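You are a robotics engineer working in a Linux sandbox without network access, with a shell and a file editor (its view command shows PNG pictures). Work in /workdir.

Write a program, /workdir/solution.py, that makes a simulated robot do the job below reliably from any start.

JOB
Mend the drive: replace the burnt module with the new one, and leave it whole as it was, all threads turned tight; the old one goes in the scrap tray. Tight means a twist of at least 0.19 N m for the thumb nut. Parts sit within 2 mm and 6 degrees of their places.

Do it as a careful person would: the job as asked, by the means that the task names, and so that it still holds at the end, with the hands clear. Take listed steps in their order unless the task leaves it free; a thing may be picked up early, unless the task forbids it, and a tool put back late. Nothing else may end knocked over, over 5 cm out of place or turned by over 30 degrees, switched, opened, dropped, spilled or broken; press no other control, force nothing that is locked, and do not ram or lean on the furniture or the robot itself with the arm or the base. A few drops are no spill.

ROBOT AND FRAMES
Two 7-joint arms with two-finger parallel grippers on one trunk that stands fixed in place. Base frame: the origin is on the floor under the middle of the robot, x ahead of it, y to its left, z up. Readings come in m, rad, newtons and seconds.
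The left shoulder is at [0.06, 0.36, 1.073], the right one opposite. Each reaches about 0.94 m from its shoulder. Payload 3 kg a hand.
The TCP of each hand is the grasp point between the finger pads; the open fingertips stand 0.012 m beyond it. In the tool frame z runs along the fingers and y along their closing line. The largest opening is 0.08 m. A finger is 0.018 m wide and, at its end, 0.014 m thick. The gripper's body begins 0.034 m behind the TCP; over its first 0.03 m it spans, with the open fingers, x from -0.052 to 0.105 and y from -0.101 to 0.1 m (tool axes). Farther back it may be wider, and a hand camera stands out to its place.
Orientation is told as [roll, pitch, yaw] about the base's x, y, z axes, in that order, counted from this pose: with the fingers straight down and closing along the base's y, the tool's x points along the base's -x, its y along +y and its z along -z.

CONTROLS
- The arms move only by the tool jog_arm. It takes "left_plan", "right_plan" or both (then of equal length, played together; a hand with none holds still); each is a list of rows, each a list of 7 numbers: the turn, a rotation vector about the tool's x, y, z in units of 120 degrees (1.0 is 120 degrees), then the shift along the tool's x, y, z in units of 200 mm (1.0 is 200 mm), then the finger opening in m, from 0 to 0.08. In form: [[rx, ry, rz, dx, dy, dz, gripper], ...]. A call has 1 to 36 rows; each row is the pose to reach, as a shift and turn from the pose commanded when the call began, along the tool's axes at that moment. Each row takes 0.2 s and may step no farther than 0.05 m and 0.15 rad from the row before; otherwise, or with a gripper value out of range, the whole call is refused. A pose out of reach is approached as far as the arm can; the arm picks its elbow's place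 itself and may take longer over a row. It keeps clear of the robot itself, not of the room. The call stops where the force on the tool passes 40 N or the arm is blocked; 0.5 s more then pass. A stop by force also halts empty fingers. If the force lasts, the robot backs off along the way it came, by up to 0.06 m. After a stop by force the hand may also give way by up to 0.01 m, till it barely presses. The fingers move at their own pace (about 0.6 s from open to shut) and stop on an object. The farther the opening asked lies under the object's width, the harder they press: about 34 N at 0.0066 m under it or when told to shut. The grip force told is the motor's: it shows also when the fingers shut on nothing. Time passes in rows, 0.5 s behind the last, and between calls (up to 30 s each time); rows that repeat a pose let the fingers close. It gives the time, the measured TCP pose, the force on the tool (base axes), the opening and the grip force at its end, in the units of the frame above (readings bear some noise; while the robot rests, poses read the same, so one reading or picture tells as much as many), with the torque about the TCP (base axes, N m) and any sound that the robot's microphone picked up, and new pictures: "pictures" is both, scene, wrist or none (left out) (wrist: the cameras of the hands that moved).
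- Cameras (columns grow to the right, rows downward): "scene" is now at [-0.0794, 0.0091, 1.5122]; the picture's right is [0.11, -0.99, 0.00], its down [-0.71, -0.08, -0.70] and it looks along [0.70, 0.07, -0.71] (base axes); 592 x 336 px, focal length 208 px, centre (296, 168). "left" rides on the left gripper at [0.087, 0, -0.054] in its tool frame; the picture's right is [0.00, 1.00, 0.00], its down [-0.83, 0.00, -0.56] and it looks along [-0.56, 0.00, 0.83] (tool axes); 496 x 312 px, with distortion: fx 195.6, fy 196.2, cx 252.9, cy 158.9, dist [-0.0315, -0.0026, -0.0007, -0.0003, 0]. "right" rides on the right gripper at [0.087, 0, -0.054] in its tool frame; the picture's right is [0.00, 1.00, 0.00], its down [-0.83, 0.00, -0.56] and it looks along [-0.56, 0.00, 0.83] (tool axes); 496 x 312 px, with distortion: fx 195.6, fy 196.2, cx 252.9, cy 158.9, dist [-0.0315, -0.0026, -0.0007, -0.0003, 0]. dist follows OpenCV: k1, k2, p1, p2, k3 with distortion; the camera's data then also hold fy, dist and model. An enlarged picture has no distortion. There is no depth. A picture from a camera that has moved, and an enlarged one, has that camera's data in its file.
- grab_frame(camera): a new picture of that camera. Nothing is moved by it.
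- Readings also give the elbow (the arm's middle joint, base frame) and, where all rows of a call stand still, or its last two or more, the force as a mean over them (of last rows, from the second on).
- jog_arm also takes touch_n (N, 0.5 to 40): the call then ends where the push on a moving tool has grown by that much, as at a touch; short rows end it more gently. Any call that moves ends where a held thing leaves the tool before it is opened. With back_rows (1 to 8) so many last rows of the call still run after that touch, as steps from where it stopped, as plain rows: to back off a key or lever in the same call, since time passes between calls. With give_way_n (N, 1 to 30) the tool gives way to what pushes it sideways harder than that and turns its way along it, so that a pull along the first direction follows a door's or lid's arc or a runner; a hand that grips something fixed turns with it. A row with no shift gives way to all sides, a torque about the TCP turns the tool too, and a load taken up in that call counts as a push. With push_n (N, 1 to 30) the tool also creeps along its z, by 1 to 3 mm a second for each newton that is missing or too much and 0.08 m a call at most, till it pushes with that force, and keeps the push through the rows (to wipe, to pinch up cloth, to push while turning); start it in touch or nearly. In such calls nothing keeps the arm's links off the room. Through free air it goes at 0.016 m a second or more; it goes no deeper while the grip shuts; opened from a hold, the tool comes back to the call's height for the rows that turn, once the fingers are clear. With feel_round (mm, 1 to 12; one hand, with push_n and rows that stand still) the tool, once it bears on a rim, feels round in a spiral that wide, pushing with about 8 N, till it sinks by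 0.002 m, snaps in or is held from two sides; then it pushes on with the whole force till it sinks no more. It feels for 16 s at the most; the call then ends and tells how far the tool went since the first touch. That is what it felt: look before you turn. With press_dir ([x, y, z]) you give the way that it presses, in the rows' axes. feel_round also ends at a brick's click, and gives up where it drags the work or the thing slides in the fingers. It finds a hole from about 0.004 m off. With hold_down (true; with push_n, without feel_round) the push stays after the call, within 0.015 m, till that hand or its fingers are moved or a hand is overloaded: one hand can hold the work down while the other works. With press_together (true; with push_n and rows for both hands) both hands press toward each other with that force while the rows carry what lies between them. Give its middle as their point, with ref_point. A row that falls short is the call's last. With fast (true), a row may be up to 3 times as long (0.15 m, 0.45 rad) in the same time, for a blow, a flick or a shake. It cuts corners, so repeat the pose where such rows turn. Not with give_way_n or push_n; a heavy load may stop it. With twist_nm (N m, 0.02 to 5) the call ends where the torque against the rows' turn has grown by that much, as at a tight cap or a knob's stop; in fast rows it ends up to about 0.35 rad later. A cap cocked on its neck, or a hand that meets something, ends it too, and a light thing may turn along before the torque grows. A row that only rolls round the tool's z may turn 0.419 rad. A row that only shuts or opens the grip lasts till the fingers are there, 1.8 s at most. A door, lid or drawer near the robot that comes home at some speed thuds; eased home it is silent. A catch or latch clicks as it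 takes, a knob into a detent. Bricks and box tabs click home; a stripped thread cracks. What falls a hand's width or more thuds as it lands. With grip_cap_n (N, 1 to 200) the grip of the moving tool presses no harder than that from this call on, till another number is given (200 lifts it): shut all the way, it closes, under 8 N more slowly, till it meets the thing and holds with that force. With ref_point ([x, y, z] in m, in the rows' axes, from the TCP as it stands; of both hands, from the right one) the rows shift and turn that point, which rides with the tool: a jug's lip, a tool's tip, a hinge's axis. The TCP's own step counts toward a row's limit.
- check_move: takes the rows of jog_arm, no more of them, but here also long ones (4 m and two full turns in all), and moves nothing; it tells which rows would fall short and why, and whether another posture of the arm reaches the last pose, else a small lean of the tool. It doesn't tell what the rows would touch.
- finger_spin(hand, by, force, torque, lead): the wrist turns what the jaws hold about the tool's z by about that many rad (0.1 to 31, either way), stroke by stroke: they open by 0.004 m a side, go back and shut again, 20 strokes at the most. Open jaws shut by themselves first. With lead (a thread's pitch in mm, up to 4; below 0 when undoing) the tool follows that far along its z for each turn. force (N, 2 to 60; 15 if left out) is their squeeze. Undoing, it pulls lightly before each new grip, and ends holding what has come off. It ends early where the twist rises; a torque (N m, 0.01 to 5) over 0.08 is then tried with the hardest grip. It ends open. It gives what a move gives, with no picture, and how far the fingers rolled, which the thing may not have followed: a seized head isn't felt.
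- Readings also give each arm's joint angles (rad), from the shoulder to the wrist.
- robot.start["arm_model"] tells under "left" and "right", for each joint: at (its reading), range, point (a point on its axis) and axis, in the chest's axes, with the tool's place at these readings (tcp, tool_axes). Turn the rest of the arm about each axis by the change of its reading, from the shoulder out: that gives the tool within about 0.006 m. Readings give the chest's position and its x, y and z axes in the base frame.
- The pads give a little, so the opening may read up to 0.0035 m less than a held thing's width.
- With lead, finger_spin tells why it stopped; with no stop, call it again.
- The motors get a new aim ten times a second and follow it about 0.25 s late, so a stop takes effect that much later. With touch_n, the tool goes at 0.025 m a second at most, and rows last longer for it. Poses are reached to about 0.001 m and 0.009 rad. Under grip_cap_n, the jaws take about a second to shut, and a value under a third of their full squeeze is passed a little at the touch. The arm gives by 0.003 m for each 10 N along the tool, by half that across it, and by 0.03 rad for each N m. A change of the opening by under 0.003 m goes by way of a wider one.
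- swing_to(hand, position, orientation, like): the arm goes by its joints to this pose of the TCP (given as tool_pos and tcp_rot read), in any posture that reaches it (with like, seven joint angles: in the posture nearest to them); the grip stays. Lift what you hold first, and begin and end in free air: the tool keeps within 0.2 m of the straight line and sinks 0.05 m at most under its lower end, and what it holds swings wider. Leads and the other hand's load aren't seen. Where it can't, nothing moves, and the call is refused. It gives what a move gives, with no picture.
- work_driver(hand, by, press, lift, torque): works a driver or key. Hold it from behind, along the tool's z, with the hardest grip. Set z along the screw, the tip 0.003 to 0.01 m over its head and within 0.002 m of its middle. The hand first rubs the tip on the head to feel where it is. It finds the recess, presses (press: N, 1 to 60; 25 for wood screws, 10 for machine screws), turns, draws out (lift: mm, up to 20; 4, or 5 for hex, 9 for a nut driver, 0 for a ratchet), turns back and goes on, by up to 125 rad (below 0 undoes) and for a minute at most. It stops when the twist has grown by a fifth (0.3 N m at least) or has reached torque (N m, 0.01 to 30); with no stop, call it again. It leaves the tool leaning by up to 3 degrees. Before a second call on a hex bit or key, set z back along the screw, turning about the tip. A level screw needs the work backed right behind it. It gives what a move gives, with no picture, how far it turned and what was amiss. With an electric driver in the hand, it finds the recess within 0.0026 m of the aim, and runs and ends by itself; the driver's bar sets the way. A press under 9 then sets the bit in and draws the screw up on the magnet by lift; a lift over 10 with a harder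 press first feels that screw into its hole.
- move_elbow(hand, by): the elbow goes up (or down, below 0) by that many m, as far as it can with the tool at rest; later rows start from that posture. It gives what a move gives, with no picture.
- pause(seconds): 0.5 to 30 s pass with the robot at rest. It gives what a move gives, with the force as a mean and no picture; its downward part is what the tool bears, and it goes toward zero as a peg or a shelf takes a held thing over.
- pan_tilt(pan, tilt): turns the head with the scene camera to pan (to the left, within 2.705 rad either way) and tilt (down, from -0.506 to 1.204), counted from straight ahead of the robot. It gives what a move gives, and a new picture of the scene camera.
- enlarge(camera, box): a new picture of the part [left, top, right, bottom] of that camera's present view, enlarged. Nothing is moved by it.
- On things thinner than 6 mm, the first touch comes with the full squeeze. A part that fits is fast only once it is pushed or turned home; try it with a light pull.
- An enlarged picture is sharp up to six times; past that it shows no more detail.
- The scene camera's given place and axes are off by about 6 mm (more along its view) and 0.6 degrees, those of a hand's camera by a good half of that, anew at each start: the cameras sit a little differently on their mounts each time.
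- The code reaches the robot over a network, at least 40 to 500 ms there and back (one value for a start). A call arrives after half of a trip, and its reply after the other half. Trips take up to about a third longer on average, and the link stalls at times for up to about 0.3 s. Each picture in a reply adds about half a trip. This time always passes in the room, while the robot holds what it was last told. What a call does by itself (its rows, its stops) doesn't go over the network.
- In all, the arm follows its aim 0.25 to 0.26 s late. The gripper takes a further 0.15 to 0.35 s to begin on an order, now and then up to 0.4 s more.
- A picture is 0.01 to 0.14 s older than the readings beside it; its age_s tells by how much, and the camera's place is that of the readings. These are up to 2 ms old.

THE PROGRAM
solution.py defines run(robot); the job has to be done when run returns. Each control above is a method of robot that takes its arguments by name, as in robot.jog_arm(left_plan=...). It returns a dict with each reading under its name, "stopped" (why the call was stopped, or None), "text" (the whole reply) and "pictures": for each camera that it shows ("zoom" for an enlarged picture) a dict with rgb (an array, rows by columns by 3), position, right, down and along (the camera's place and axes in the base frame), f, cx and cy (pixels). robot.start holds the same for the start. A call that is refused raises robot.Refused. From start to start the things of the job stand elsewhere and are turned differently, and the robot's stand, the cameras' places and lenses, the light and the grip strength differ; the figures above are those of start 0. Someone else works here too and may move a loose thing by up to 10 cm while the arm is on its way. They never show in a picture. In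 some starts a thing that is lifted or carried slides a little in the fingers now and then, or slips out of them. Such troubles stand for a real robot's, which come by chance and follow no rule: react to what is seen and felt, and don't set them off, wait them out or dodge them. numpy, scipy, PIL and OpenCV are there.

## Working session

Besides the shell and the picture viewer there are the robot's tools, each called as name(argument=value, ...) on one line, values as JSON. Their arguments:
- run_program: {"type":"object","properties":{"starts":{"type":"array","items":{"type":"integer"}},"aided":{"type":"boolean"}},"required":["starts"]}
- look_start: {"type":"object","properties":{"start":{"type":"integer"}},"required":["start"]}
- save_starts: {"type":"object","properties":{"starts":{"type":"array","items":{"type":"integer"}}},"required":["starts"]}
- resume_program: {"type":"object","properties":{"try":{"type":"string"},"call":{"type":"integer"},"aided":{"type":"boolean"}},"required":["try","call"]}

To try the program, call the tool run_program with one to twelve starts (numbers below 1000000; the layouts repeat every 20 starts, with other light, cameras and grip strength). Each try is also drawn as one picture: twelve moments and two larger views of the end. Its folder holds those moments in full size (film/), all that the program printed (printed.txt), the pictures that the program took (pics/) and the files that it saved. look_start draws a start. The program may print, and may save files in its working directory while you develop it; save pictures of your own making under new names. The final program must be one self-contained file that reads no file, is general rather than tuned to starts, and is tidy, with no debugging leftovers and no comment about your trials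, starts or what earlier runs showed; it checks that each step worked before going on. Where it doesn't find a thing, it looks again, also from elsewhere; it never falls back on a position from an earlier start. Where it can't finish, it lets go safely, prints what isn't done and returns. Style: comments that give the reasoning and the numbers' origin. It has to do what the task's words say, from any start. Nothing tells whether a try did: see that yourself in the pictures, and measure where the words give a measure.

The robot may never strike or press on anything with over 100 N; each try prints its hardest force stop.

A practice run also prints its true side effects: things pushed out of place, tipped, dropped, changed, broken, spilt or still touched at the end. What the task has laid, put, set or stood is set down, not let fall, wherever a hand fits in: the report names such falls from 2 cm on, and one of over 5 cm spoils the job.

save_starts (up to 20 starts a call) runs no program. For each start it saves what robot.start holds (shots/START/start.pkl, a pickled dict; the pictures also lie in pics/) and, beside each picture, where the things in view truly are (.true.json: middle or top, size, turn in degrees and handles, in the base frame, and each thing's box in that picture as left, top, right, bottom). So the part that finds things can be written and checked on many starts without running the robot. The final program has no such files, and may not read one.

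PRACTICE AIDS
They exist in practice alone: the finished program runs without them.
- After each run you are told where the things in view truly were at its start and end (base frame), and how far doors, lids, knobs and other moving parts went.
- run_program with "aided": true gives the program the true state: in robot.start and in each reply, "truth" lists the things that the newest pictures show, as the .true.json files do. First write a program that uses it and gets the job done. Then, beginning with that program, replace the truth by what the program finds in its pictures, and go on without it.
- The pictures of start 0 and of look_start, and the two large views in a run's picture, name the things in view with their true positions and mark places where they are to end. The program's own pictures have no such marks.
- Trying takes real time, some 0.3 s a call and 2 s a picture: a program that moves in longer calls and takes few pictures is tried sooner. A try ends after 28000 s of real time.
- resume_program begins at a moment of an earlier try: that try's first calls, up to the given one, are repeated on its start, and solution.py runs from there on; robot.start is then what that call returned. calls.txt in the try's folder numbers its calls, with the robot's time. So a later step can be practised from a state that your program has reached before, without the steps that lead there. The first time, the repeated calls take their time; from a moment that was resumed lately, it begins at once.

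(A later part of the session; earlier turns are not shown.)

```bash
cd /workdir; cat src/g_job.py
```

```text
# ---------------------------------------------------------------- the job

STROKE = 2 * WRIST_PLAY + 0.012  # three quarters of a turn, so that the pads meet flats again
PITCH = 1 * MM  # of the studs' thread
THREAD = 6.0  # turns from where a nut takes to where it meets the guard, 6 mm lower
NUT_OPEN = 0.035
NUT_HOLD = 0.0205  # a light hold for running the nut, which lets it find its own axis
TIGHT = 0.42  # N m: 0.19 is asked; rubbing and the readings' noise may make up another 0.2
BEAR_DOWN = 4.5 * MM  # some 10 N on the nut; under its own 13 N alone the drive would turn along


class Job(Scene):
    """The steps of the job. Each can be begun anew after a Trouble, from whatever state that left."""

    def __init__(self, robot):
        super().__init__(robot)
        self.dragged = np.zeros(3)  # how far the drive was slid
        self.tried = []  # tool poses of the grips tried on fallen parts
        self.turns = dict.fromkeys(self.nuts, 0.0)  # how far each nut has been screwed on again

    # ------------------------------------------------------------ first look

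    def find_bench(self):
        """Find the mat with the head's camera. Returns its near part's middle and the heading across it."""
        picture = self.robot.start["pictures"]["scene"]
        for pan in (0.2, -0.3, 0.7, None):
            if self.bench.see_mat([View(picture, frame())]):
                near = self.bench.places[self.bench.mat & (length(self.bench.places[..., :2] - SHOULDER) < REACH)]
                if len(near):
                    sides = np.diff(self.bench.corners[:3], axis=0)
                    across = sides[np.argmin(length(sides))]
                    return near.mean(0), wrap(np.arctan2(across[1], across[0]), np.pi)
            if pan is not None:
                picture = self.robot.pan_tilt(pan=pan, tilt=0.8)["pictures"]["scene"]
        raise Trouble("the bench isn't found")

    def survey(self):
        """Look over the bench from high up until the drive, the tray and the new module are found."""
        middle, yaw = self.find_bench()
        wanted, views = (*self.supports, self.new), []
        for thing in wanted:
            thing.put(None)
        for ahead, aside, swing in ((-0.09, 0.14, 0), (-0.09, -0.12, 0), (-0.02, 0, 0.8), (-0.02, 0, -0.8), (0, -0.2, 0)):
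            place = carry(standing(middle, yaw), (ahead, aside, 0.31))  # the leaflets are 0.27 m high
            self.go(raised(self.hand.pose, max(0, place[2] - self.hand.pose[2, 3])),
                    tool(within_reach(place), yaw + swing), opening=WIDE)
            if not views:
                view = self.look()
                green = view.coloured("green") > 0
                if green.mean() > 0.05:
                    self.balance = MAT_RGB / np.median(view.rgb[green] * 255, 0)
            views.append(self.look())
            if len(views) < 2 or not self.bench.see_mat(views):
                continue
            for thing in wanted:
                fit = max((fit for view in views for fit in self.search(view, thing)), key=evidence, default=NO_FIT)
                if fit.share >= GLIMPSED:
                    thing.put(self.turned_as_before(thing, fit.pose))
            if all(thing.local is not None for thing in wanted if thing is not self.plate):
                return views
        raise Trouble("not found: " + ", ".join(thing.name for thing in wanted if thing.local is None))

    def calibrate(self, wide):
        """Fit the camera's mount and the drive's pose together, in pictures from all round the drive.

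        Turning the hand tells the mount's shift from the drive's; moving it does so for their headings.
        """
        views = []
        for wrist, aside, height in ((0.4, 0.03, 0.16), (-1.3, -0.03, 0.14), (-3.0, 0.02, 0.15)):
            heading = standing(self.drive.pose[:3, 3], bearing(self.drive.middle) + wrist)
            self.travel(tool(within_reach(carry(heading, (0, aside, height))), yaw_of(heading)))
            views.append(self.look_at(self.drive, 0.02))
        parts = [(member.shape, frame() if member is self.drive else member.local) for member in self.group(self.drive)]
        fits = [self.match([view], self.drive, [self.drive.pose], grid(*[spread(0.016, 0.002)] * 3), 2 * MM,
                           np.array([0.01, 0.01, 0.03, 3 * MM, 3 * MM, 3 * MM])) for view in views]
        if min(fit.share for fit in fits) < SEEN:
            raise Trouble("the drive isn't where it was seen")
        # Each picture alone puts the drive a little elsewhere: by the mount's shift, turned with the hand.
        rows = np.vstack([np.hstack([np.eye(3)[:, :2], -view.pose[:3, :3]]) for view in views])
        seen = np.concatenate([fit.pose[:3, 3] - self.drive.pose[:3, 3] for fit in fits])
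        solved = np.linalg.lstsq(rows, seen, rcond=None)[0]
        pose = standing(self.drive.pose[:3, 3] + (*solved[:2], 0), yaw_of(fits[0].pose))
        for group in (views, views + wide):
            mount = self.mount @ frame(solved[2:]) if group is views else views[0].mount
            for view in group:
                view.mount, view.others = mount, []
            pose = refine(group, parts, pose, LEVEL, slack=2 * MM, mount_freedom=MOUNT).pose
        if any(refine([view], parts, pose, 0 * LEVEL).share < 0.85 * fit.share for view, fit in zip(views, fits)):
            raise Trouble("the pictures of the drive don't agree")
        self.mount = views[0].mount
        self.drive.put(pose)
        return views

    def get_bearings(self):
        Hand(self.robot, "right").move(tool((0.35, -0.40, 1.15), 0))  # out of the left arm's way
        wide = self.survey()
        close = self.calibrate(wide)
        for thing in (self.tray, self.plate, self.new):
            for view in wide:
                self.notice(thing, view)
        self.bench.see_mat(wide + close)
        self.bench.see_strangers(wide + close, self.bodies())

    # ------------------------------------------------------------ taking and setting down

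    def find_drive(self, view=None):
        """Measure the drive from where the hand is. False if it had to be searched for."""
        if self.spot(self.drive, view):
            return True
        self.seek(self.drive)
        return False

    def locate(self, thing, goal):
        """Measure a part from right above it, or search for it."""
        for _ in range(3):
            if thing.lost:
                break
            self.hover(thing, yaw_of(thing.pose @ self.best_grip(thing, goal)))
            view = self.look_at(thing.carrier or thing)
            if thing.carrier is not self.drive or self.find_drive(view):
                if self.spot(thing, view):
                    return
                break
        self.seek(thing)

    def is_on_drive(self, thing):
        return np.all(np.abs(carry(inv(self.drive.pose), thing.middle)[:2]) < self.drive.size[:2] / 2 + 0.01)

    def way_out(self, thing, pose):
        """For a module between the studs, the level direction out to the side of the tool pose; else zero."""
        x, y, z = carry(inv(self.drive.pose), thing.middle)
        if thing not in (self.burnt, self.new) or abs(x) > 0.012 or abs(y) > 0.025 or z > 0.045:
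            return np.zeros(3)
        return self.drive.pose[:3, 1] * np.sign(carry(inv(self.drive.pose) @ pose, (0, 0, -0.05))[1])

    def best_grip(self, thing, goal):
        cloud, relief = hand_cloud(thing.width + 0.01), self.bench.relief(self.bodies(but=[thing]), 0)
        return min(thing.grips, key=lambda grip: sum(self.awkwardness(pose @ grip, cloud, relief)
                                                     for pose in (thing.pose, goal) if pose is not None))

    def loose_grip(self, thing):
        """A free grip, with its width, on a part that lies anyhow: a new one that is firm and rights the part."""
        options, relief = [], self.bench.relief([], 0)
        for grip, width, area in thing.loose_grips():
            pose, cloud = thing.pose @ grip, hand_cloud(width + 0.012)
            if self.bench.headroom(relief, carry(pose, cloud)) > 1.5 * MM:
                lever = length((carry(pose, (0, 0, 0.006)) - thing.middle)[:2])
                again = sum(np.all(np.array(apart(pose, other)) < (0.01, 20 * DEG)) for other in self.tried)
                cost = (thing.rest(grip)[0] + 20 * MM ** 2 / area + 10 * lever + 0.1 * (np.pi - tilt_of(pose))
                        + self.awkwardness(pose, cloud, relief) + 0.6 * again)
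                options.append((cost, grip, width))
        for margin in (2.5 * MM, MM, 0):
            for _, grip, width in sorted(options, key=lambda option: option[0]):
                if self.is_free(thing.pose @ grip, width + 0.012, margin):
                    self.tried.append(thing.pose @ grip)
                    return grip, width
        raise Trouble(f"there is no room for the fingers round the {thing.name}")

    def shut_on(self, thing, grip, width):
        self.hand.grip(0.0)
        if abs(self.hand.gap + 0.001 - width) > 0.003:  # the pads give about 1 mm
            raise Trouble(f"the fingers didn't close on the {thing.name}")
        self.grasped = self.hand.gap
        thing.put(self.hand.pose @ inv(grip), self.hand)

    def take(self, thing, grip, width):
        """Shut the fingers on a part with the tool at grip, and lift it clear."""
        target = thing.pose @ grip
        above = thing.shape.highest(thing.pose) + 0.019 - target[2, 3]  # the fingertips 5 mm over its top
        out = self.way_out(thing, target)  # the fingers pass the studs by 2 mm only, so they come from the side
        self.travel(frame(0.03 * out) @ raised(target, above + 0.01), width + (0.010 if out.any() else 0.014))
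        thing.lose()  # should it not end in the fingers, they may have pushed it
        self.settle(frame(0.004 * out) @ raised(target, above))
        if self.touch(target, 10, step=4 * MM) > 3 * MM:
            raise Trouble(f"the fingers met something on the way to the {thing.name}")
        if apart(self.hand.pose, target)[0] > 0.7 * MM:
            self.settle(target)
        if thing in self.nuts and tilt_of(target) > 175 * DEG and abs(thing.pose[2, 2]) > 0.98:
            self.find_flats(WRIST_MIDDLE)
        self.shut_on(thing, grip, width)
        self.lift()
        self.inspect_load()

    def pick(self, thing, goal=None):
        """Take a part from wherever it is, with a grip that also suits the goal pose.

        One that has fallen is first stood up on the mat, in up to three moves. Scrap is taken as it lies.
        """
        for _ in range(5):
            self.locate(thing, goal)
            grip = self.best_grip(thing, goal)
            if thing.carrier is self.drive or (tilt_of(thing.pose) < 4 * DEG
                                               and self.is_free(thing.pose @ grip, thing.width + 0.01)):
                return self.take(thing, grip, thing.width)
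            self.take(thing, *self.loose_grip(thing))
            if thing.is_scrap:
                return None
            self.park()
        raise Trouble(f"the {thing.name} can't be stood up")

    def lift(self):
        """Straight up, just clear of the ground or else off the studs; a module leaves between them."""
        thing, start = self.held, self.hand.pose
        out, on_drive, height = self.way_out(thing, start), self.is_on_drive(thing), SPARE + 0.003
        if on_drive and thing not in (self.burnt, self.new):
            height += BENCH + STUD_TOP * MM - thing.shape.lowest(thing.pose)
        # The drive would come along at some 12 N. A stop or two may be only rubbing on the studs.
        if all(self.touch(raised(start, height), 8, step=5 * MM) < -3 * MM for _ in range(3)):
            self.go(start, step=0.005)
            self.release(self.drive if on_drive else None)
            raise Trouble(f"the {thing.name} doesn't come free")
        if out.any():
            self.go(frame(0.01 * out) @ raised(start, height), frame(0.06 * out) @ raised(start, height), step=0.015)

    def release(self, carrier=None):
        thing, start = self.held, self.hand.pose
        thing.put(thing.pose, carrier)
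        out = self.way_out(thing, start)
        self.hand.grip(min(WIDE, self.hand.gap + 0.011))
        self.go(frame(0.004 * out) @ raised(start, 0.012), frame(0.012 * out) @ raised(start, 0.03), step=0.01)

    def over(self, place):
        """The tool pose in which the load touches the place, a frame on its support."""
        grip = inv(self.held.local)
        return place @ self.held.rest(grip)[1] @ grip

    def set_down(self, place, carrier=None):
        """Lower the load until it stands on the place, and let go."""
        thing, target = self.held, self.over(place)
        distance, angle = apart(self.hand.pose, raised(target, SPARE))
        if distance > 0.015 or angle > 3 * DEG:
            self.travel(raised(target, SPARE))
        if self.touch(raised(target, -4 * MM), 5) > 8 * MM:
            raise Trouble(f"something is in the way under the {thing.name}")
        settled = place @ thing.rest(inv(thing.local))[2]
        thing.put(frame((self.hand.pose - target)[:3, 3] * (1, 1, 0)) @ settled, self.hand)
        self.release(carrier)
        if tilt_of(settled) > DEG or apart(settled, self.hand.pose @ inv(target) @ place)[1] > 3 * DEG:
            thing.lose()

    def parking_place(self):
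        """A place for the load on free mat nearby, with room for the hand and away from the edge."""
        thing, bench, over = self.held, self.bench, self.over(frame())
        relief, cloud = bench.relief(self.bodies(), 6 * MM), hand_cloud(min(WIDE, thing.width + 0.02))
        room = bench.distance(bench.mat & (relief < BENCH + MM))
        radius = max(thing.size[0] / 2, 0.034)  # the open fingers need that much round a small part
        is_plain = tilt_of(over) > 155 * DEG and thing.rest(inv(thing.local))[0] < 1
        wanted = radius + (0.015 if is_plain else 0.1)  # and a hand that leans, now or to right it, much more
        cost = (length(bench.places - self.hand.pose[:3, 3] * (1, 1, 0) - UP * BENCH)
                + 6 * np.maximum(0, wanted - room) + 2 * np.maximum(0, 0.1 - bench.distance(bench.top))
                + 30 * np.maximum(0, length(bench.places[..., :2] - SHOULDER) - REACH + 0.02))
        cost = np.where(room > radius, cost, np.inf)[::5, ::5]
        nearest = [k for k in np.argsort(cost, axis=None)[:120] if np.isfinite(cost.flat[k])]
        if not nearest:
            raise Trouble(f"there is no room to set the {thing.name} down")
        yaw = yaw_of(self.hand.pose) - yaw_of(over)
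        options = [(cost.flat[k], standing(bench.places[::5, ::5].reshape(-1, 3)[k], yaw + swing))
                   for k in nearest for swing in np.arange(8) * np.pi / 4]
        return min(options, key=lambda option: option[0] + self.awkwardness(option[1] @ over, cloud, relief))[1]

    def park(self):
        place = self.parking_place()
        try:
            self.travel(raised(self.over(place), SPARE + 0.004))
< truncated lines 265-352 >
...f.drive.pose @ seat, self.hand)
        self.release(self.drive)
        self.check_seated(thing)

    def check_hold(self):
        """A load that has slid far is better set down and taken anew."""
        distance, angle = min((apart(inv(self.held.local), grip) for grip in self.held.grips), key=lambda gap: gap[1])
        if distance > 0.007 or angle > 8 * DEG:
            raise Trouble(f"the {self.held.name} has slid in the fingers")

    def check_seated(self, thing):
        """See that a part sits within the 2 mm and 6 degrees that are asked. If not, a look from aside decides."""
        believed = thing.local
        for swing in (0, np.copysign(0.7, WRIST_MIDDLE - self.hand.wrist)):
            self.hover(thing, yaw_of(self.hand.pose) + swing)
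            view = self.look_at(self.drive)
            if not self.find_drive(view):
                view = self.look_at(self.drive)
            thing.local = believed
            if self.spot(thing, view):
                distance, angle = apart(thing.local, thing.seat)
                if distance < 1.9 * MM and abs(wrap(angle, np.pi)) < 5 * DEG:
                    return
        raise Trouble(f"the {thing.name} isn't seen in its place")

    # ------------------------------------------------------------ the nuts

    def slide_drive(self, way):
        """Take the whole drive by its stack and slide it along the mat."""
        fan = self.layers[1]
        cloud, relief = hand_cloud(WIDE), self.bench.relief([], 0)
        grip = min((grip @ turn((0, lean, 0)) for grip in fan.grips for lean in (0, -0.17, 0.17)),
                   key=lambda grip: self.awkwardness(fan.pose @ grip, cloud, relief))
        self.hover(self.drive, yaw_of(fan.pose @ grip))
        if not self.find_drive():
            raise Trouble("the drive was moved")
        target = raised(fan.pose @ grip, 0.001)
        short = max(0, stretch_of(target) - 0.8)  # the wide fingers make up for what the arm lacks
        target[:2, 3] -= short * (target[:2, 3] - SHOULDER) / length(target[:2, 3] - SHOULDER)
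        self.travel(raised(target, 0.04), WIDE)
        self.settle(raised(target, 0.028))
        if self.touch(target, 10, step=4 * MM) > 3 * MM:
            raise Trouble("the fingers met something on the way to the drive")
        self.hand.grip(0.0)
        start, before = self.hand.pose, self.drive.pose
        self.go(raised(start, 0.002), frame(way) @ raised(start, 0.002), frame(way) @ start, step=0.003)
        self.drive.put(frame((self.hand.pose - start)[:3, 3] * (1, 1, 0)) @ before)
        self.dragged += (self.drive.pose - before)[:3, 3]
        self.hand.grip(0.07)
        self.go(raised(self.hand.pose, 0.045), step=0.015)
        self.hover(self.drive, yaw_of(self.hand.pose))
        self.find_drive()

    def bring_within_reach(self):
        """Turning a nut needs the hand upright over it, which a stretched arm can't do."""
        far = max((carry(self.drive.pose, nut.seat[:3, 3])[:2] - SHOULDER for nut in self.nuts), key=length)
        if length(far) > REACH + 0.008:
            self.slide_drive(-np.array([*far, 0]) * (1 - (REACH - 0.002) / length(far)))

    def slide_back(self):
        """Leave the drive within 2 cm of where it stood; the last bit may be beyond the arm."""
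        if length(self.dragged) > 0.03:
            self.slide_drive(self.dragged * (0.02 / length(self.dragged) - 1))

    def nut_grip(self, nut, wrist):
        """The tool pose at the nut, on its flats, with the last joint as near to that angle as they allow."""
        yaw = bearing(nut.middle) + wrist
        return tool(carry(nut.pose, nut.grips[0][:3, 3]), yaw + wrap(yaw_of(nut.pose) - yaw, np.pi / 4))

    def find_flats(self, wrist):
        """Across its corners the nut is 1.5 mm wider, and the hold is unsteady; roll towards that wrist angle then."""
        self.hand.grip(NUT_HOLD)
        if self.hand.gap > 0.0246:
            self.hand.roll(np.copysign(np.pi / 8, wrap(wrist_of(self.hand.pose) - wrist)), NUT_OPEN)

    def straddle(self, nut, wrist):
        """Bring the open fingers round a nut on its stud. False if none is seen there from any side."""
        for heading in (wrist, WRIST_MIDDLE, 2 * WRIST_MIDDLE - wrist, wrist):
            self.bring_within_reach()
            self.travel(raised(self.nut_grip(nut, heading), 0.04), 0.06)
            view = self.look_at(self.drive)
            if self.find_drive(view) and self.nut_height(nut, view) is not None:
                break
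        else:
            nut.lose()
            return False
        target = self.nut_grip(nut, wrist)
        if heading != wrist:
            self.travel(raised(target, 0.04))
        self.go(raised(target, 0.016), opening=NUT_OPEN + 0.003)
        self.settle(raised(target, 0.016))
        if self.touch(target, 10, step=4 * MM) > 3 * MM:
            raise Trouble(f"the fingers met something on the way to the {nut.name}")
        self.settle(target)
        return True

    def unscrew(self, nut):
        """Undo a nut stroke by stroke until a light pull lifts it, and set it aside."""
        if nut.carrier is not self.drive or not self.straddle(nut, WRIST_MIDDLE - WRIST_PLAY):
            return self.set_aside(nut)
        self.find_flats(WRIST_MIDDLE - WRIST_PLAY)
        turns_left = THREAD + 0.2 - (nut.local[2, 3] - nut.seat[2, 3]) / PITCH
        for stroke in range(15):
            if self.hand.roll(-STROKE, NUT_HOLD if stroke else 0.0, PITCH):  # the first one breaks it loose
                raise Trouble(f"the {nut.name} doesn't turn")
            turns_left -= STROKE / (2 * np.pi)
            if turns_left < 0:
                on_thread = self.hand.pose
                if not self.hand.move(raised(on_thread, 5 * MM), step=MM, touch_n=3.5):
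                    break
                self.hand.move(on_thread)
            self.hand.roll(STROKE, NUT_OPEN)
        else:
            raise Trouble(f"the {nut.name} doesn't come off")
        self.shut_on(nut, nut.grips[0], nut.width)
        self.lift()
        self.inspect_load()
        return self.park()

    def start_nut(self, nut):
        """Set a nut on its stud and turn it until the thread has taken it."""
        self.bring_within_reach()
        self.pick(nut)
        stud = nut.seat[:3, 3] * (1, 1, 0) + UP * STUD_TOP * MM

        def over_stud(height):
            tip = carry(self.drive.pose, stud) + UP * height
            upright = tool((0, 0, 0), bearing(tip) + WRIST_MIDDLE + WRIST_PLAY)
            return frame(tip - carry(upright, nut.local[:3, 3])) @ upright

        self.travel(over_stud(SPARE + 0.002))
        self.line_up(lambda: over_stud(0.004))
        if length(nut.local[:2, 3]) > 3.5 * MM or nut.local[2, 3] > 0.022 or np.pi - tilt_of(nut.local) > 4 * DEG:
            raise Trouble(f"the {nut.name} has slid in the fingers")
        # Over the stud it sinks by 4 mm. If it bears on the tip instead, the hand feels round for the hole.
        if self.touch(over_stud(-0.006), 5, step=1.5 * MM) > 4 * MM:
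            self.hand.grip(0.0, push_n=5, feel_round=3)
            self.check_load()
        if (self.hand.pose - over_stud(-0.006))[2, 3] > 4 * MM:
            raise Trouble(f"the {nut.name} doesn't go onto its stud")
        axis = [float(nut.local[0, 3]), 0.0, 0.0]
        self.turns[nut] = 0.0
        self.screw(nut, STROKE, 0.0, step=0.3, push_n=4, ref_point=axis)
        self.check_load()
        nut.put(standing([*carry(self.drive.pose, stud)[:2], nut.pose[2, 3]], yaw_of(self.hand.pose)), self.drive)
        self.hand.roll(-STROKE, NUT_OPEN, ref_point=axis)

    def screw(self, nut, angle, opening, **options):
        """Roll the hand with the nut and count how far that went. Returns why it was stopped, if so."""
        heading, wrist = yaw_of(self.hand.pose), self.hand.wrist
        stopped = self.hand.roll(angle, opening, **options)
        roughly = wrist - self.hand.wrist  # the other joints take a small part of the turn
        self.turns[nut] += (roughly + wrap(heading - yaw_of(self.hand.pose) - roughly)) / (2 * np.pi)
        return stopped

    def screw_on(self, nut):
        """Run a nut down to just over the guard.

        The stack stands on the narrow module, so a nut that goes farther alone tips it and jams. There is
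        no twist to tell of that, so the turns are counted. The pictures, good to some 0.6 mm, are too
        coarse for it, but they show if the count is out by a whole turn.
        """
        if nut.carrier is not self.drive or not self.straddle(nut, WRIST_MIDDLE + WRIST_PLAY):
            self.start_nut(nut)
        misses, stops = [], 0
        for _ in range(16):
            view = self.look_at(self.drive)
            height = self.nut_height(nut, view) if self.find_drive(view) else None
            if height is None:
                raise Trouble(f"the {nut.name} isn't seen on its stud")
            misses.append(THREAD - height / PITCH - self.turns[nut])
            if len(misses) > 2 and abs(np.median(misses[-3:])) > 1.1:
                self.turns[nut] += np.median(misses[-3:])
                misses = []
            left = (THREAD - 0.04 - self.turns[nut]) * 2 * np.pi
            if height < 1.5 * MM and (left < 0.15 or stops):
                return
            if stops > 1:
                self.unscrew(nut)
                raise Trouble(f"the {nut.name} was cocked")
            if left < 0.15:
                continue
            target = tool(carry(nut.pose, nut.grips[0][:3, 3]), yaw_of(self.hand.pose))
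            if apart(self.hand.pose, target)[0] > 0.8 * MM:
                self.go(target)
            self.hand.grip(NUT_HOLD)
            before = self.turns[nut]
            options = {"push_n": 4, "step": 0.3} if height > 5.6 * MM else {"twist_nm": 0.12, "pitch": PITCH}
            stops = stops + 1 if self.screw(nut, min(left, STROKE), NUT_HOLD, **options) else 0
            nut.put(standing(nut.pose[:3, 3], yaw_of(self.hand.pose)), self.drive)
            flats = int(8 * (self.turns[nut] - before) + 0.2)
            self.hand.roll(-flats * np.pi / 4, NUT_OPEN)
        raise Trouble(f"the {nut.name} doesn't run down")

    def wring(self):
        """Turn in small steps until the nut sets the full twist against the resting hand. False at the wrist's end.

        The twist rises by about 0.6 N m a radian. If it stays over 0.33 N m for eight steps, or the
        nut's corners begin to spread the pads, no more is to be had, and that is well over what is asked.
        """
        twists, gap = [0.0], self.hand.gap
        while self.hand.wrist > WRIST_MIDDLE - WRIST_PLAY:
            if self.hand.roll(0.12 if len(twists) > 1 and twists[-1] < 0.22 else 0.05, 0.0, PITCH) or len(twists) > 80:
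                raise Trouble("the hand can't turn the nut")
            twists.append(self.hand.twist)
            high = sum(twist > 0.33 for twist in twists)
            if high > 7 or (high > 1 and (np.mean(twists[-2:]) > TIGHT or self.hand.gap > gap + 0.5 * MM)):
                return True
        return False

    def tighten(self, nut):
        near = apart(self.hand.pose, self.nut_grip(nut, wrist_of(self.hand.pose)))[0] < 3 * MM
        if not near and not self.straddle(nut, WRIST_MIDDLE + WRIST_PLAY):
            raise Trouble(f"the {nut.name} isn't seen on its stud")
        for _ in range(3):
            self.find_flats(WRIST_MIDDLE)
            self.hand.grip(0.0)
            self.hand.advance(BEAR_DOWN)
            tight = self.wring()
            self.hand.advance(-BEAR_DOWN)
            nut.put(standing(nut.pose[:3, 3], yaw_of(self.hand.pose)), self.drive)
            if tight:
                self.hand.grip(NUT_OPEN)
                return self.go(raised(self.hand.pose, 0.03), step=0.01)
            self.hand.roll(-STROKE, NUT_OPEN)
        raise Trouble(f"the {nut.name} doesn't get tight")

    # ------------------------------------------------------------ all of it

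    def recover(self):
        """Empty the hand and get it clear, whatever it was doing."""
        self.check_load()
        if self.held:
            if self.is_on_drive(self.held) and self.held.pose[2, 3] < BENCH + STUD_TOP * MM + 0.005:
                self.lift()
            self.park()
        else:
            self.hand.grip(min(WIDE, max(self.hand.gap + 0.01, NUT_OPEN)))
            self.go(raised(self.hand.pose, 0.03), step=0.008)

    def attempt(self, action, *arguments, tries=8):
        for left in reversed(range(tries)):
            try:
                if left < tries - 1:
                    self.recover()
                return action(*arguments)
            except (Trouble, self.robot.Refused) as trouble:
                if not left:
                    raise Trouble(trouble) from trouble
                print(f"Trying again, as {trouble}.")

    def finish(self):
        """Check the whole once more. A finger may hide a nut, so there are looks from other sides."""
        self.check_seated(self.layers[-1])
        nuts = self.nuts
        for wrist in (0, 1.5, -1.5):
            self.hover(self.drive, bearing(self.drive.middle) + WRIST_MIDDLE + wrist)
            view = self.look_at(self.drive)
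            if self.find_drive(view):
                heights = [self.nut_height(nut, view) for nut in nuts]
                nuts = [nut for nut, height in zip(nuts, heights) if height is None or height > 1.5 * MM]
            if not nuts:
                return
        raise Trouble(f"the {nuts[0].name} isn't seen down on the guard")

    def withdraw(self):
        self.travel(tool(within_reach([*(self.hand.pose[:2, 3] + SHOULDER) / 2 + (0.15, 0), BENCH + 0.3]), 0), WIDE)

    def steps(self):
        return [("find the things", self.get_bearings),
                *((f"take the {nut.name} off", self.unscrew, nut) for nut in self.nuts),
                *((f"lift the {part.name} off", self.set_aside, part) for part in reversed(self.layers)),
                ("scrap the burnt module", self.scrap, self.burnt),
                *((f"fit the {part.name}", self.fit, part) for part in (self.new, *self.layers)),
                *((f"screw the {nut.name} on", self.screw_on, nut) for nut in self.nuts),
                *((f"tighten the {nut.name}", self.tighten, nut) for nut in reversed(self.nuts)),
                ("slide the drive back", self.slide_back),
                ("check the drive", self.finish)]


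def run(robot):
    job = Job(robot)
    steps = job.steps()
    try:
        while steps:
            job.attempt(*steps[0][1:])
            steps.pop(0)
    except Trouble as trouble:
        print(f"Stopped, as {trouble}. Not done: " + "; ".join(step[0] for step in steps))
    try:
        if steps:
            job.attempt(job.recover, tries=2)
        job.attempt(job.withdraw, tries=2)
    except Trouble:
        print("The hand can't be taken clear.")
    if not steps:
        print("The drive is mended, both nuts are tight and the burnt module lies in the scrap tray.")
```

```bash
cd /workdir; sed -n 258,356p src/g_job.py
```

```text
                   for k in nearest for swing in np.arange(8) * np.pi / 4]
        return min(options, key=lambda option: option[0] + self.awkwardness(option[1] @ over, cloud, relief))[1]

    def park(self):
        place = self.parking_place()
        try:
            self.travel(raised(self.over(place), SPARE + 0.004))
            self.inspect_load()
            self.set_down(place)
        except Trouble:
            self.bench.mat &= length(self.bench.places - place[:3, 3]) > 0.03
            raise

    # ------------------------------------------------------------ the parts' ways

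    def set_aside(self, thing):
        self.pick(thing)
        self.park()

    def scrap(self, thing):
        """Lay the burnt module flat in the middle of the tray."""
        self.pick(thing)
        for _ in range(3):
            cloud, relief = hand_cloud(thing.width + 0.012), self.bench.relief(self.bodies(), 2 * MM)
            over = self.over(frame())
            place = min((standing(UP * 4 * MM, yaw) for yaw in np.arange(24) * 15 * DEG),
                        key=lambda place: self.awkwardness(self.tray.pose @ place @ over, cloud, relief))
            if thing.rest(inv(thing.local))[0] > 0.5 or not self.is_free(self.tray.pose @ place @ over, self.hand.gap):
                raise Trouble(f"the {thing.name} can't be laid in the tray from this grip")
            self.travel(raised(self.tray.pose @ place @ over, 0.04))
            expected = self.tray.pose
            if not self.spot(self.tray):
                self.seek(self.tray)
            elif apart(expected, self.tray.pose)[0] < 0.015:
                break
        else:
            raise Trouble("the tray doesn't stay put")
        self.inspect_load()
        self.set_down(self.tray.pose @ place, self.tray)
        self.locate(thing, None)
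        if not self.is_in_tray(thing):
            raise Trouble(f"the {thing.name} isn't in the tray")

    def is_in_tray(self, thing):
        x, y, z = carry(inv(self.tray.pose), thing.middle)
        return abs(x) < 0.04 and abs(y) < 0.03 and z < 0.022

    def line_up(self, aim):
        """Bring the load to the tool pose aim(), as measured anew from there in pictures of load and drive."""
        for _ in range(4):
            before = aim()
            if not self.inspect_load():
                raise Trouble(f"the {self.held.name} isn't seen in the fingers")
            if not self.find_drive():
                raise Trouble("the drive was moved")
            self.settle(aim())
            if apart(before, aim())[0] < 2 * MM:
                return

    def fit(self, thing):
        """Lower a layer over the studs, or the new module into its socket."""
        is_module = thing is self.new
        self.pick(thing, self.drive.pose @ thing.seat)
        cloud, relief = hand_cloud(self.hand.gap), self.bench.relief(self.bodies(), 0)
        seat = min((thing.seat @ turn(UP * flip) for flip in (0, np.pi)),
                   key=lambda s: self.awkwardness(self.drive.pose @ s @ inv(thing.local), cloud, relief)
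                   + 0.2 * apart(s, thing.seat)[1] / np.pi)  # the same way round as it was, if the arm can

        def seated():
            return self.drive.pose @ seat @ inv(thing.local)

        mouth = 4 * MM if is_module else STUD_TOP * MM - seat[2, 3]  # where it first meets socket or studs
        if is_module:
            self.travel(backed(seated(), 0.06, mouth + SPARE))
            self.inspect_load()
            self.check_hold()
            self.go(backed(seated(), 0.008, mouth + 0.009), step=0.015)
        else:
            self.travel(raised(seated(), mouth + SPARE + 0.002))
        for miss in ((0, 0), (0, 0), (1, 0), (-1, 0), (0, 1), (0, -1)):
            self.line_up(lambda: raised(seated(), mouth + 0.004))
            self.check_hold()
            target = frame(self.drive.pose[:3, :2] @ miss * MM) @ seated()
            if any(miss):
                self.settle(raised(target, mouth + 0.004))
            short = self.touch(raised(target, max(mouth - 0.005, 0)), 10, step=1.5 * MM)
            if short < 2 * MM and not is_module:
                short = self.touch(target, 12, step=4 * MM)
            if short < 2 * MM:
                self.touch(raised(target, -1.5 * MM), 6, step=MM)
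                break
            self.go(raised(self.hand.pose, target[2, 3] + mouth + 0.006 - self.hand.pose[2, 3]), step=0.005)
        else:
            raise Trouble(f"the {thing.name} doesn't go down to its place")
        thing.put(self.drive.pose @ seat, self.hand)
        self.release(self.drive)
        self.check_seated(thing)

    def check_hold(self):
```

```bash
cd /workdir; cat src/a_geom.py src/d_hand.py src/e_bench.py
```

```text
"""Mend the motor drive with the left arm.

Order of work: both thumb nuts off, guard, fan and heat sink lifted from the studs and set aside,
the burnt module into the scrap tray, the new one into the socket, the stack back on, both nuts tight.

Everything is found by fitting the things' edges to pictures of the hand's camera. That camera is first
calibrated on the drive, since it sits some mm off its told place and the holes leave only 0.5 mm.
"""
from collections import namedtuple
from functools import lru_cache

import cv2
import numpy as np
from scipy.spatial.transform import Rotation

MM = 0.001
DEG = np.pi / 180
UP = np.array([0.0, 0.0, 1.0])
BENCH = 0.740  # height of the mat, as the fingertips touch it


# ---------------------------------------------------------------- frames (4 x 4 matrices)

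def frame(position=(0, 0, 0), axes=None):
    pose = np.eye(4)
    pose[:3, 3] = position
    if axes is not None:
        pose[:3, :3] = axes
    return pose


def turn(rotvec):
    return frame(axes=Rotation.from_rotvec(rotvec).as_matrix())


def standing(position, yaw):
    return frame(position) @ turn(UP * yaw)


def raised(pose, by):
    return frame(UP * by) @ pose


def carry(pose, points):
    return np.asarray(points) @ pose[:3, :3].T + pose[:3, 3]


def inv(pose):
    return frame(-pose[:3, :3].T @ pose[:3, 3], pose[:3, :3].T)


def rotvec_of(pose):
    return Rotation.from_matrix(pose[:3, :3]).as_rotvec()


def yaw_of(pose):
    """The heading, taken from the y axis so that it also holds for a leaning tool."""
    return np.arctan2(-pose[0, 1], pose[1, 1])


def tilt_of(pose):
    return np.arccos(np.clip(pose[2, 2], -1, 1))


def wrap(angle, period=2 * np.pi):
    return (angle + period / 2) % period - period / 2


def length(vectors):
    return np.linalg.norm(vectors, axis=-1)


def apart(first, second):
    """Distance and angle between two poses."""
    return length(first[:3, 3] - second[:3, 3]), length(rotvec_of(inv(first) @ second))


def grid(xs, ys, zs):
    return np.stack(np.meshgrid(xs, ys, zs, indexing="ij"), -1).reshape(-1, 3)


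def spread(reach, step):
    """Even steps from -reach to reach, with zero among them."""
    count = int(round(reach / step))
    return np.arange(-count, count + 1) * step


# ---------------------------------------------------------------- the hand

WIDE = 0.08
SHOULDER = np.array([0.06, 0.36])
REACH = 0.78  # with the fingers down the left arm is stretched at 0.805 m from its shoulder
WRIST_MIDDLE = -0.75  # the last joint runs from -3.65 to 2.08 rad
WRIST_PLAY = 2.35  # a stroke from -3.1 to 1.6 rad is six of the nut's eight flats
FINGERS_DOWN = turn((0, np.pi, 0))


class Trouble(Exception):
    """A step went wrong; it may be tried again."""


def tool(position, yaw, lean=0.0, slope=0.0):
    """A tool pose with the fingers down. The camera trails the heading; lean tips the hand towards it.

    slope is that of the closing line.
    """
    return standing(position, yaw) @ turn((slope, 0, 0)) @ FINGERS_DOWN @ turn((0, -lean, 0))


def backed(pose, back, up):
    """The tool pose drawn back, level, to its camera's side, and raised."""
    yaw = yaw_of(pose)
    return frame((-back * np.cos(yaw), -back * np.sin(yaw), up)) @ pose


def bearing(position):
    """The heading at which the last joint reads zero; it was read off the arm at several places."""
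    return np.arctan2(position[1] - SHOULDER[1], position[0] - SHOULDER[0]) - 0.06


def wrist_of(pose):
    return WRIST_MIDDLE + wrap(yaw_of(pose) - bearing(pose[:3, 3]) - WRIST_MIDDLE)


def stretch_of(pose):
    """How far out from the shoulder the wrist is, some 0.2 m behind the TCP."""
    return length(carry(pose, (0, 0, -0.2))[:2] - SHOULDER)


def within_reach(position):
    out = np.array(position[:2]) - SHOULDER
    return np.array([*(SHOULDER + out * min(1, REACH / length(out))), position[2]])


class Hand:
    """One arm's moves and readings."""

    def __init__(self, robot, side):
        self.robot, self.side, self.opening = robot, side, WIDE
        self.read(robot.start)

    def read(self, reply):
        axes = Rotation.from_euler("xyz", reply[self.side + "_tcp_rot"]).as_matrix()
        self.pose = frame(reply[self.side + "_tool_pos"], axes) @ FINGERS_DOWN
        self.gap = reply[self.side + "_finger_gap"]
        self.wrist = reply[self.side + "_joint angles"][6]
        self.twist = reply[self.side + "_torque"][2]  # what a nut sets against being tightened

    def play(self, rows, **options):
        """Run rows of (turn in rad, shift in m, opening). Returns why they were stopped, if so."""
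        plan = [[float(value) for value in (*np.divide(spin, 120 * DEG), *np.divide(shift, 0.2), opening)]
                for spin, shift, opening in rows]
        reply = self.robot.jog_arm(**{self.side + "_plan": plan}, **options)
        self.read(reply)
        self.opening = rows[-1][2]
        return reply["stopped"]

    def way(self, path, step, angle):
        """Poses from the present one (left out) through those of the path, at most step and angle apart."""
        poses, wrist = [], self.wrist - WRIST_MIDDLE
        for start, end in zip((self.pose, *path), path):
            swing = wrap(yaw_of(end) - yaw_of(start))
            wrist += swing + bearing(start[:3, 3]) - bearing(end[:3, 3])
            if abs(swing) > 0.5:  # the long way round, if the last joint's range asks for it
                swing, wrist = swing + wrap(wrist) - wrist, wrap(wrist)
            first, last = (turn(-UP * yaw_of(pose)) @ frame(axes=pose[:3, :3]) for pose in (start, end))
            tip, shift = rotvec_of(inv(first) @ last), end[:3, 3] - start[:3, 3]
            count = int(np.ceil(max(length(shift) / step, np.hypot(swing, length(tip)) / angle, 1)))
            poses += [standing(start[:3, 3] + share * shift, yaw_of(start) + share * swing) @ first @ turn(share * tip)
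                      for share in np.arange(1, count + 1) / count]
        return poses

    def move(self, *path, opening=None, step=0.04, **options):
        """Go through the poses, counting from the measured pose. Returns why it was stopped, if so."""
        opening = self.opening if opening is None else opening
        poses = self.way(path, step, 0.12)
        while poses:
            rows = []
            while poses and len(rows) < 36 and (not rows or length(rows[-1][0]) < 2.8):
                aim = poses.pop(0)
                ahead = inv(self.pose) @ aim
                rows.append((rotvec_of(ahead), ahead[:3, 3], opening))
            stopped = self.play(rows, **options)
            distance, angle = apart(self.pose, aim)
            if stopped or distance > 0.009 or angle > 0.1:
                return stopped or "the pose is out of reach"
            poses = poses and self.way(poses[:1], step, 0.12) + poses[1:]
        return None

    def straighten(self):
        """At a joint's end the arm swings its elbow out and stays so, but the headings count on a high elbow."""
        if tilt_of(self.pose) > 155 * DEG and abs(wrap(self.wrist - wrist_of(self.pose))) > 0.4:
            self.read(self.robot.move_elbow(hand=self.side, by=0.3))

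    def grip(self, opening, **options):
        return self.play([((0, 0, 0), (0, 0, 0), opening)], **options)

    def advance(self, way):
        """Along the fingers, counted from the commanded pose: against something firm that makes a push."""
        return self.play([((0, 0, 0), UP * way, self.opening)])

    def roll(self, angle, opening, pitch=0.0, step=0.41, **options):
        """Set the fingers, then roll about them (clockwise from above), following a thread of that pitch."""
        count = max(1, int(np.ceil(abs(angle) / step)))
        angles = np.linspace(0, angle, count + 1)[0 if opening != self.opening else 1:]
        return self.play([(UP * part, UP * part * pitch / (2 * np.pi), opening) for part in angles], **options)


# ---------------------------------------------------------------- the things and the bench

class Thing:
    """Something of the job. Its pose is kept relative to its carrier: the drive, the tray, the hand or none."""

    def __init__(self, name, shape, size, colours, symmetry=2):
        self.name, self.shape, self.size = name, shape, np.array(size) * MM
        self.colours = self.top_colours = colours
        self.symmetry = symmetry  # how often it looks the same in a full turn; 0 if it is round
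        self.carrier, self.local, self.lost = None, None, False

    @property
    def pose(self):
        return self.local if self.carrier is None else self.carrier.pose @ self.local

    @property
    def middle(self):
        return carry(self.pose, UP * self.size[2] / 2)

    def put(self, pose, carrier=None):
        self.carrier, self.lost = carrier, False
        self.local = pose if carrier is None else inv(carrier.pose) @ pose

    def lose(self):
        self.put(self.pose)
        self.lost = True

    def filling(self, step):
        """Points all through its box, in its own frame."""
        xs, ys, zs = (np.linspace(-side / 2, side / 2, 2 + int(side / step)) for side in self.size)
        return grid(xs, ys, zs + self.size[2] / 2)

    @lru_cache(maxsize=1000)
    def laid(self, heading, angle):
        """Its pose when tipped by angle about a level axis of its own (in degrees), resting on the origin."""
        tipped = turn(np.array([np.cos(heading * DEG), np.sin(heading * DEG), 0]) * angle * DEG) @ frame(-UP * self.size[2] / 2)
        return raised(tipped, -self.shape.lowest(tipped))


class Part(Thing):
    """A thing that the hand takes. seat is its place in the drive, grips are tool poses in its own frame.

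    The pads hold it by its core: length and width, and lower and upper end, in mm.
    """

    def __init__(self, name, shape, size, colours, seat, grips, core, symmetry=2):
        super().__init__(name, shape, size, colours, symmetry)
        self.seat, self.grips, self.core = seat, grips, np.array(core) * MM
        self.width, self.is_scrap = self.core[0], False  # scrap may lie upside down

    def loose_grips(self):
        """Grips for it however it lies: (tool pose in its frame, width between the pads, area held in m2)."""
        pad = grid(spread(8 * MM, 2 * MM), [0], np.arange(-5, 12, 2) * MM)
        dx, dy, low, high = self.core
        holds = []  # a frame between two faces with y across them, the faces' size, and their distance
        for quarter in np.arange(0, 4, 1 if self.symmetry else 0.25):
            face, width = ((dy, dx) if quarter % 2 else (dx, dy)) if self.symmetry else (dx / 2, dx)
            holds.append((standing(UP * (low + high) / 2, quarter * np.pi / 2), (face, high - low), width))
        for side in (-1, 1):  # by top and foot, for one that stands on its side next to something
            holds.append((frame(UP * self.size[2] / 2) @ turn((side * np.pi / 2, 0, 0)),
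                          (dx, dy) if self.symmetry else (dx / 2, dx / 2), self.size[2]))
        for middle, face, width in holds:
            half, slope = np.array(face) / 2, np.arcsin((self.pose @ middle)[2, 1])
            if abs(slope) > 20 * DEG:
                continue
            for lean in np.array([-55, -50, -40, -25, -10, 0, 10, 20, 30, 35]) * DEG:
                axes = (inv(self.pose @ middle) @ tool((0, 0, 0), yaw_of(self.pose @ middle), lean, slope))[:3, :3]
                for bite in grid(spread(half[0] + 4 * MM, 4 * MM), [0], spread(half[1] + 4 * MM, 2 * MM)):
                    grip = frame(bite, axes) @ frame((0, 0, -8 * MM))
                    area = np.all(np.abs(carry(grip, pad)[:, ::2]) < half, 1).sum() * (2 * MM) ** 2
                    if area > 45 * MM ** 2:
                        yield middle @ grip, width, area

    def rest(self, grip):
        """How it is best set down from a grip: (cost, its pose as it touches z = 0, its pose once it has settled).

        The hand leans by some 80 degrees in all before it meets the bench, and a part tips the last 10 by
        itself. So it gets a quarter turn nearer to upright each time. Each quarter that is left costs 1.
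        """
        if abs(grip[2, 1]) > 0.7:  # held by top and foot, it can only go onto a side again
            ways = [(line, 1) for line in range(0, 360, 90 if self.symmetry else 15)]
        else:  # tipped about the closing line
            ways = [(round(yaw_of(grip) / DEG) + 90, quarters) for quarters in (0, 1, -1, 2)]
        options = []
        for line, quarters in ways:
            settled = self.laid(line, 90 * quarters)
            left = 0 if quarters == 2 and self.is_scrap else abs(quarters)
            left += 3 * (np.abs(settled[2, :3]) @ self.size > 0.06)  # a layer can't stand on its lug
            for short in (0, -5, 5, -10, 10):
                touching = self.laid(line, 90 * quarters + short)
                pose = touching @ grip
                scrape = max(0, 1.2 * MM - (hand_cloud(self.width) @ pose[2, :3]).min() - pose[2, 3])
                sags = max(0, 119 * DEG - tilt_of(pose))  # beyond 60 degrees the wrist comes near the bench
                options.append((left + abs(short) / 50 + 2000 * scrape + 20 * sags, touching, settled))
        return min(options, key=lambda option: option[0])


def module(name, colours, sides=()):
    # The studs are in the way of an upright hand. So it takes the module's near end, the fingertips
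    # 14 mm from the middle and 7 mm over the foot (the socket is 4 high), and leans away from the studs.
    grips = [backed(tool((0, 0, 6.8 * MM), yaw, 17 * DEG), 14.2 * MM, 0) @ frame((0, 0, -12 * MM))
             for yaw in (np.pi / 2, -np.pi / 2)]
    part = Part(name, module_shape(), (40, 32, 14), colours, frame(UP * BOARD_TOP * MM), grips, (40, 32, 0, 12.4))
    part.colours = colours + sides
    return part


def layer(name, shape, height, colours, foot, grip_height):
    grips = [tool((0, 0, grip_height * MM), yaw) for yaw in (0, np.pi)]
    return Part(name, shape, (88, 50, height), colours, frame(UP * foot * MM), grips, (50, 50, 0, height))


def thumb_nut(name, side):
    # The fingertips stay 4 mm over the foot, clear of the guard. The rim grips as eight flats; on a tight
    # nut a corner points along the drive.
    grips = [tool((0, 0, 16 * MM), flat * np.pi / 4) for flat in range(8)]
    seat = standing(np.array([STUD_X * side, 0, 83]) * MM, np.pi / 8)
    return Part(name, nut_shape(), (26, 26, 15), ("pale", "dark"), seat, grips, (24.5, 24.5, 5.4, 15), symmetry=0)


class Bench:
    """The bench from above, in cells of 2 mm: where there is free mat, and how high things stand."""

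    CELL = 2 * MM
    CORNER = np.array([0.1, -0.6])
    SIZE = (560, 700)

    def __init__(self):
        xs, ys = (corner + np.arange(count) * self.CELL for corner, count in zip(self.CORNER, self.SIZE))
        self.places = np.dstack([*np.meshgrid(xs, ys), np.full(self.SIZE[::-1], BENCH)])
        self.mat = self.top = np.zeros(self.SIZE[::-1], bool)
        self.strangers = np.zeros(self.SIZE[::-1], np.float32)

    def cells(self, points):
        return (points[..., :2] - self.CORNER) / self.CELL

    def at(self, chart, points):
        column, row = np.moveaxis(np.clip(self.cells(points) + 0.5, 0, np.array(self.SIZE) - 1).astype(int), -1, 0)
        return chart[row, column]

    def chart(self, view, image, height=0.0):
        """The image laid on a level plane at that height over the bench."""
        return sample(image, view.project(self.places + UP * height))

    def distance(self, region):
        """For each cell of the region, the way to the nearest cell outside it."""
        return cv2.distanceTransform(np.uint8(region), cv2.DIST_L2, 5) * self.CELL

    def see_mat(self, views):
        """The mat is the largest green patch, and the bench top is the rectangle round it."""
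        green = np.any([self.chart(view, view.coloured("green")) > 0.7 for view in views], 0)
        count, labels, stats, _ = cv2.connectedComponentsWithStats(
            cv2.morphologyEx(np.uint8(green), cv2.MORPH_OPEN, np.ones((3, 3))))
        if count < 2 or stats[1:, cv2.CC_STAT_AREA].max() * self.CELL ** 2 < 0.03:
            return False
        self.mat = labels == 1 + stats[1:, cv2.CC_STAT_AREA].argmax()
        self.corners = cv2.boxPoints(cv2.minAreaRect(cv2.findNonZero(np.uint8(self.mat))))
        self.top = hull_mask(self.SIZE, [self.corners]) > 0
        return True

    def see_strangers(self, views, bodies):
        """Whatever covers the mat and is none of the bodies gets a height that is on the safe side.

        Such things (leaflets that lean back, a reel stand) are at most 0.27 m high and rise
        by less than 2 in 1 from 0.04 m at their foot.
        """
        behind, in_sight = np.zeros((2, *self.mat.shape), bool)  # behind a body in some view; plain in some view
        for view in views:
            rays = [hull - view.eye for shape, pose in bodies for hull in shape.hulls(pose)]
            shadows = [self.cells(view.eye + ray * (BENCH - view.eye[2]) / ray[:, 2:]) for ray in rays]
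            shadow = cv2.dilate(hull_mask(self.SIZE, shadows), np.ones((9, 9))) > 0
            behind |= shadow
            in_sight |= ~shadow & (self.chart(view, cv2.erode(view.unhidden(), np.ones((25, 25)))) > 0.5)
        covered = np.uint8(self.top & ~self.mat & (in_sight | ~behind))
        covered = cv2.morphologyEx(covered, cv2.MORPH_OPEN, np.ones((11, 11))) > 0
        self.strangers = np.minimum(0.04 + 2 * self.distance(covered | ~self.top), 0.27) * covered

    def relief(self, bodies, margin):
        """The height of everything, each thing widened by margin."""
        chart = np.full(self.SIZE[::-1], BENCH, np.float32)
        for hull in sorted((hull for shape, pose in bodies for hull in shape.hulls(pose)), key=lambda h: h[:, 2].max()):
            cv2.fillConvexPoly(chart, cv2.convexHull(np.int32(np.round(self.cells(hull)))), float(hull[:, 2].max()))
        return cv2.dilate(np.maximum(chart, BENCH + self.strangers), np.ones((2 * round(margin / self.CELL) + 1,) * 2))

    def headroom(self, relief, points):
        return (points[:, 2] - self.at(relief, points)).min()
```

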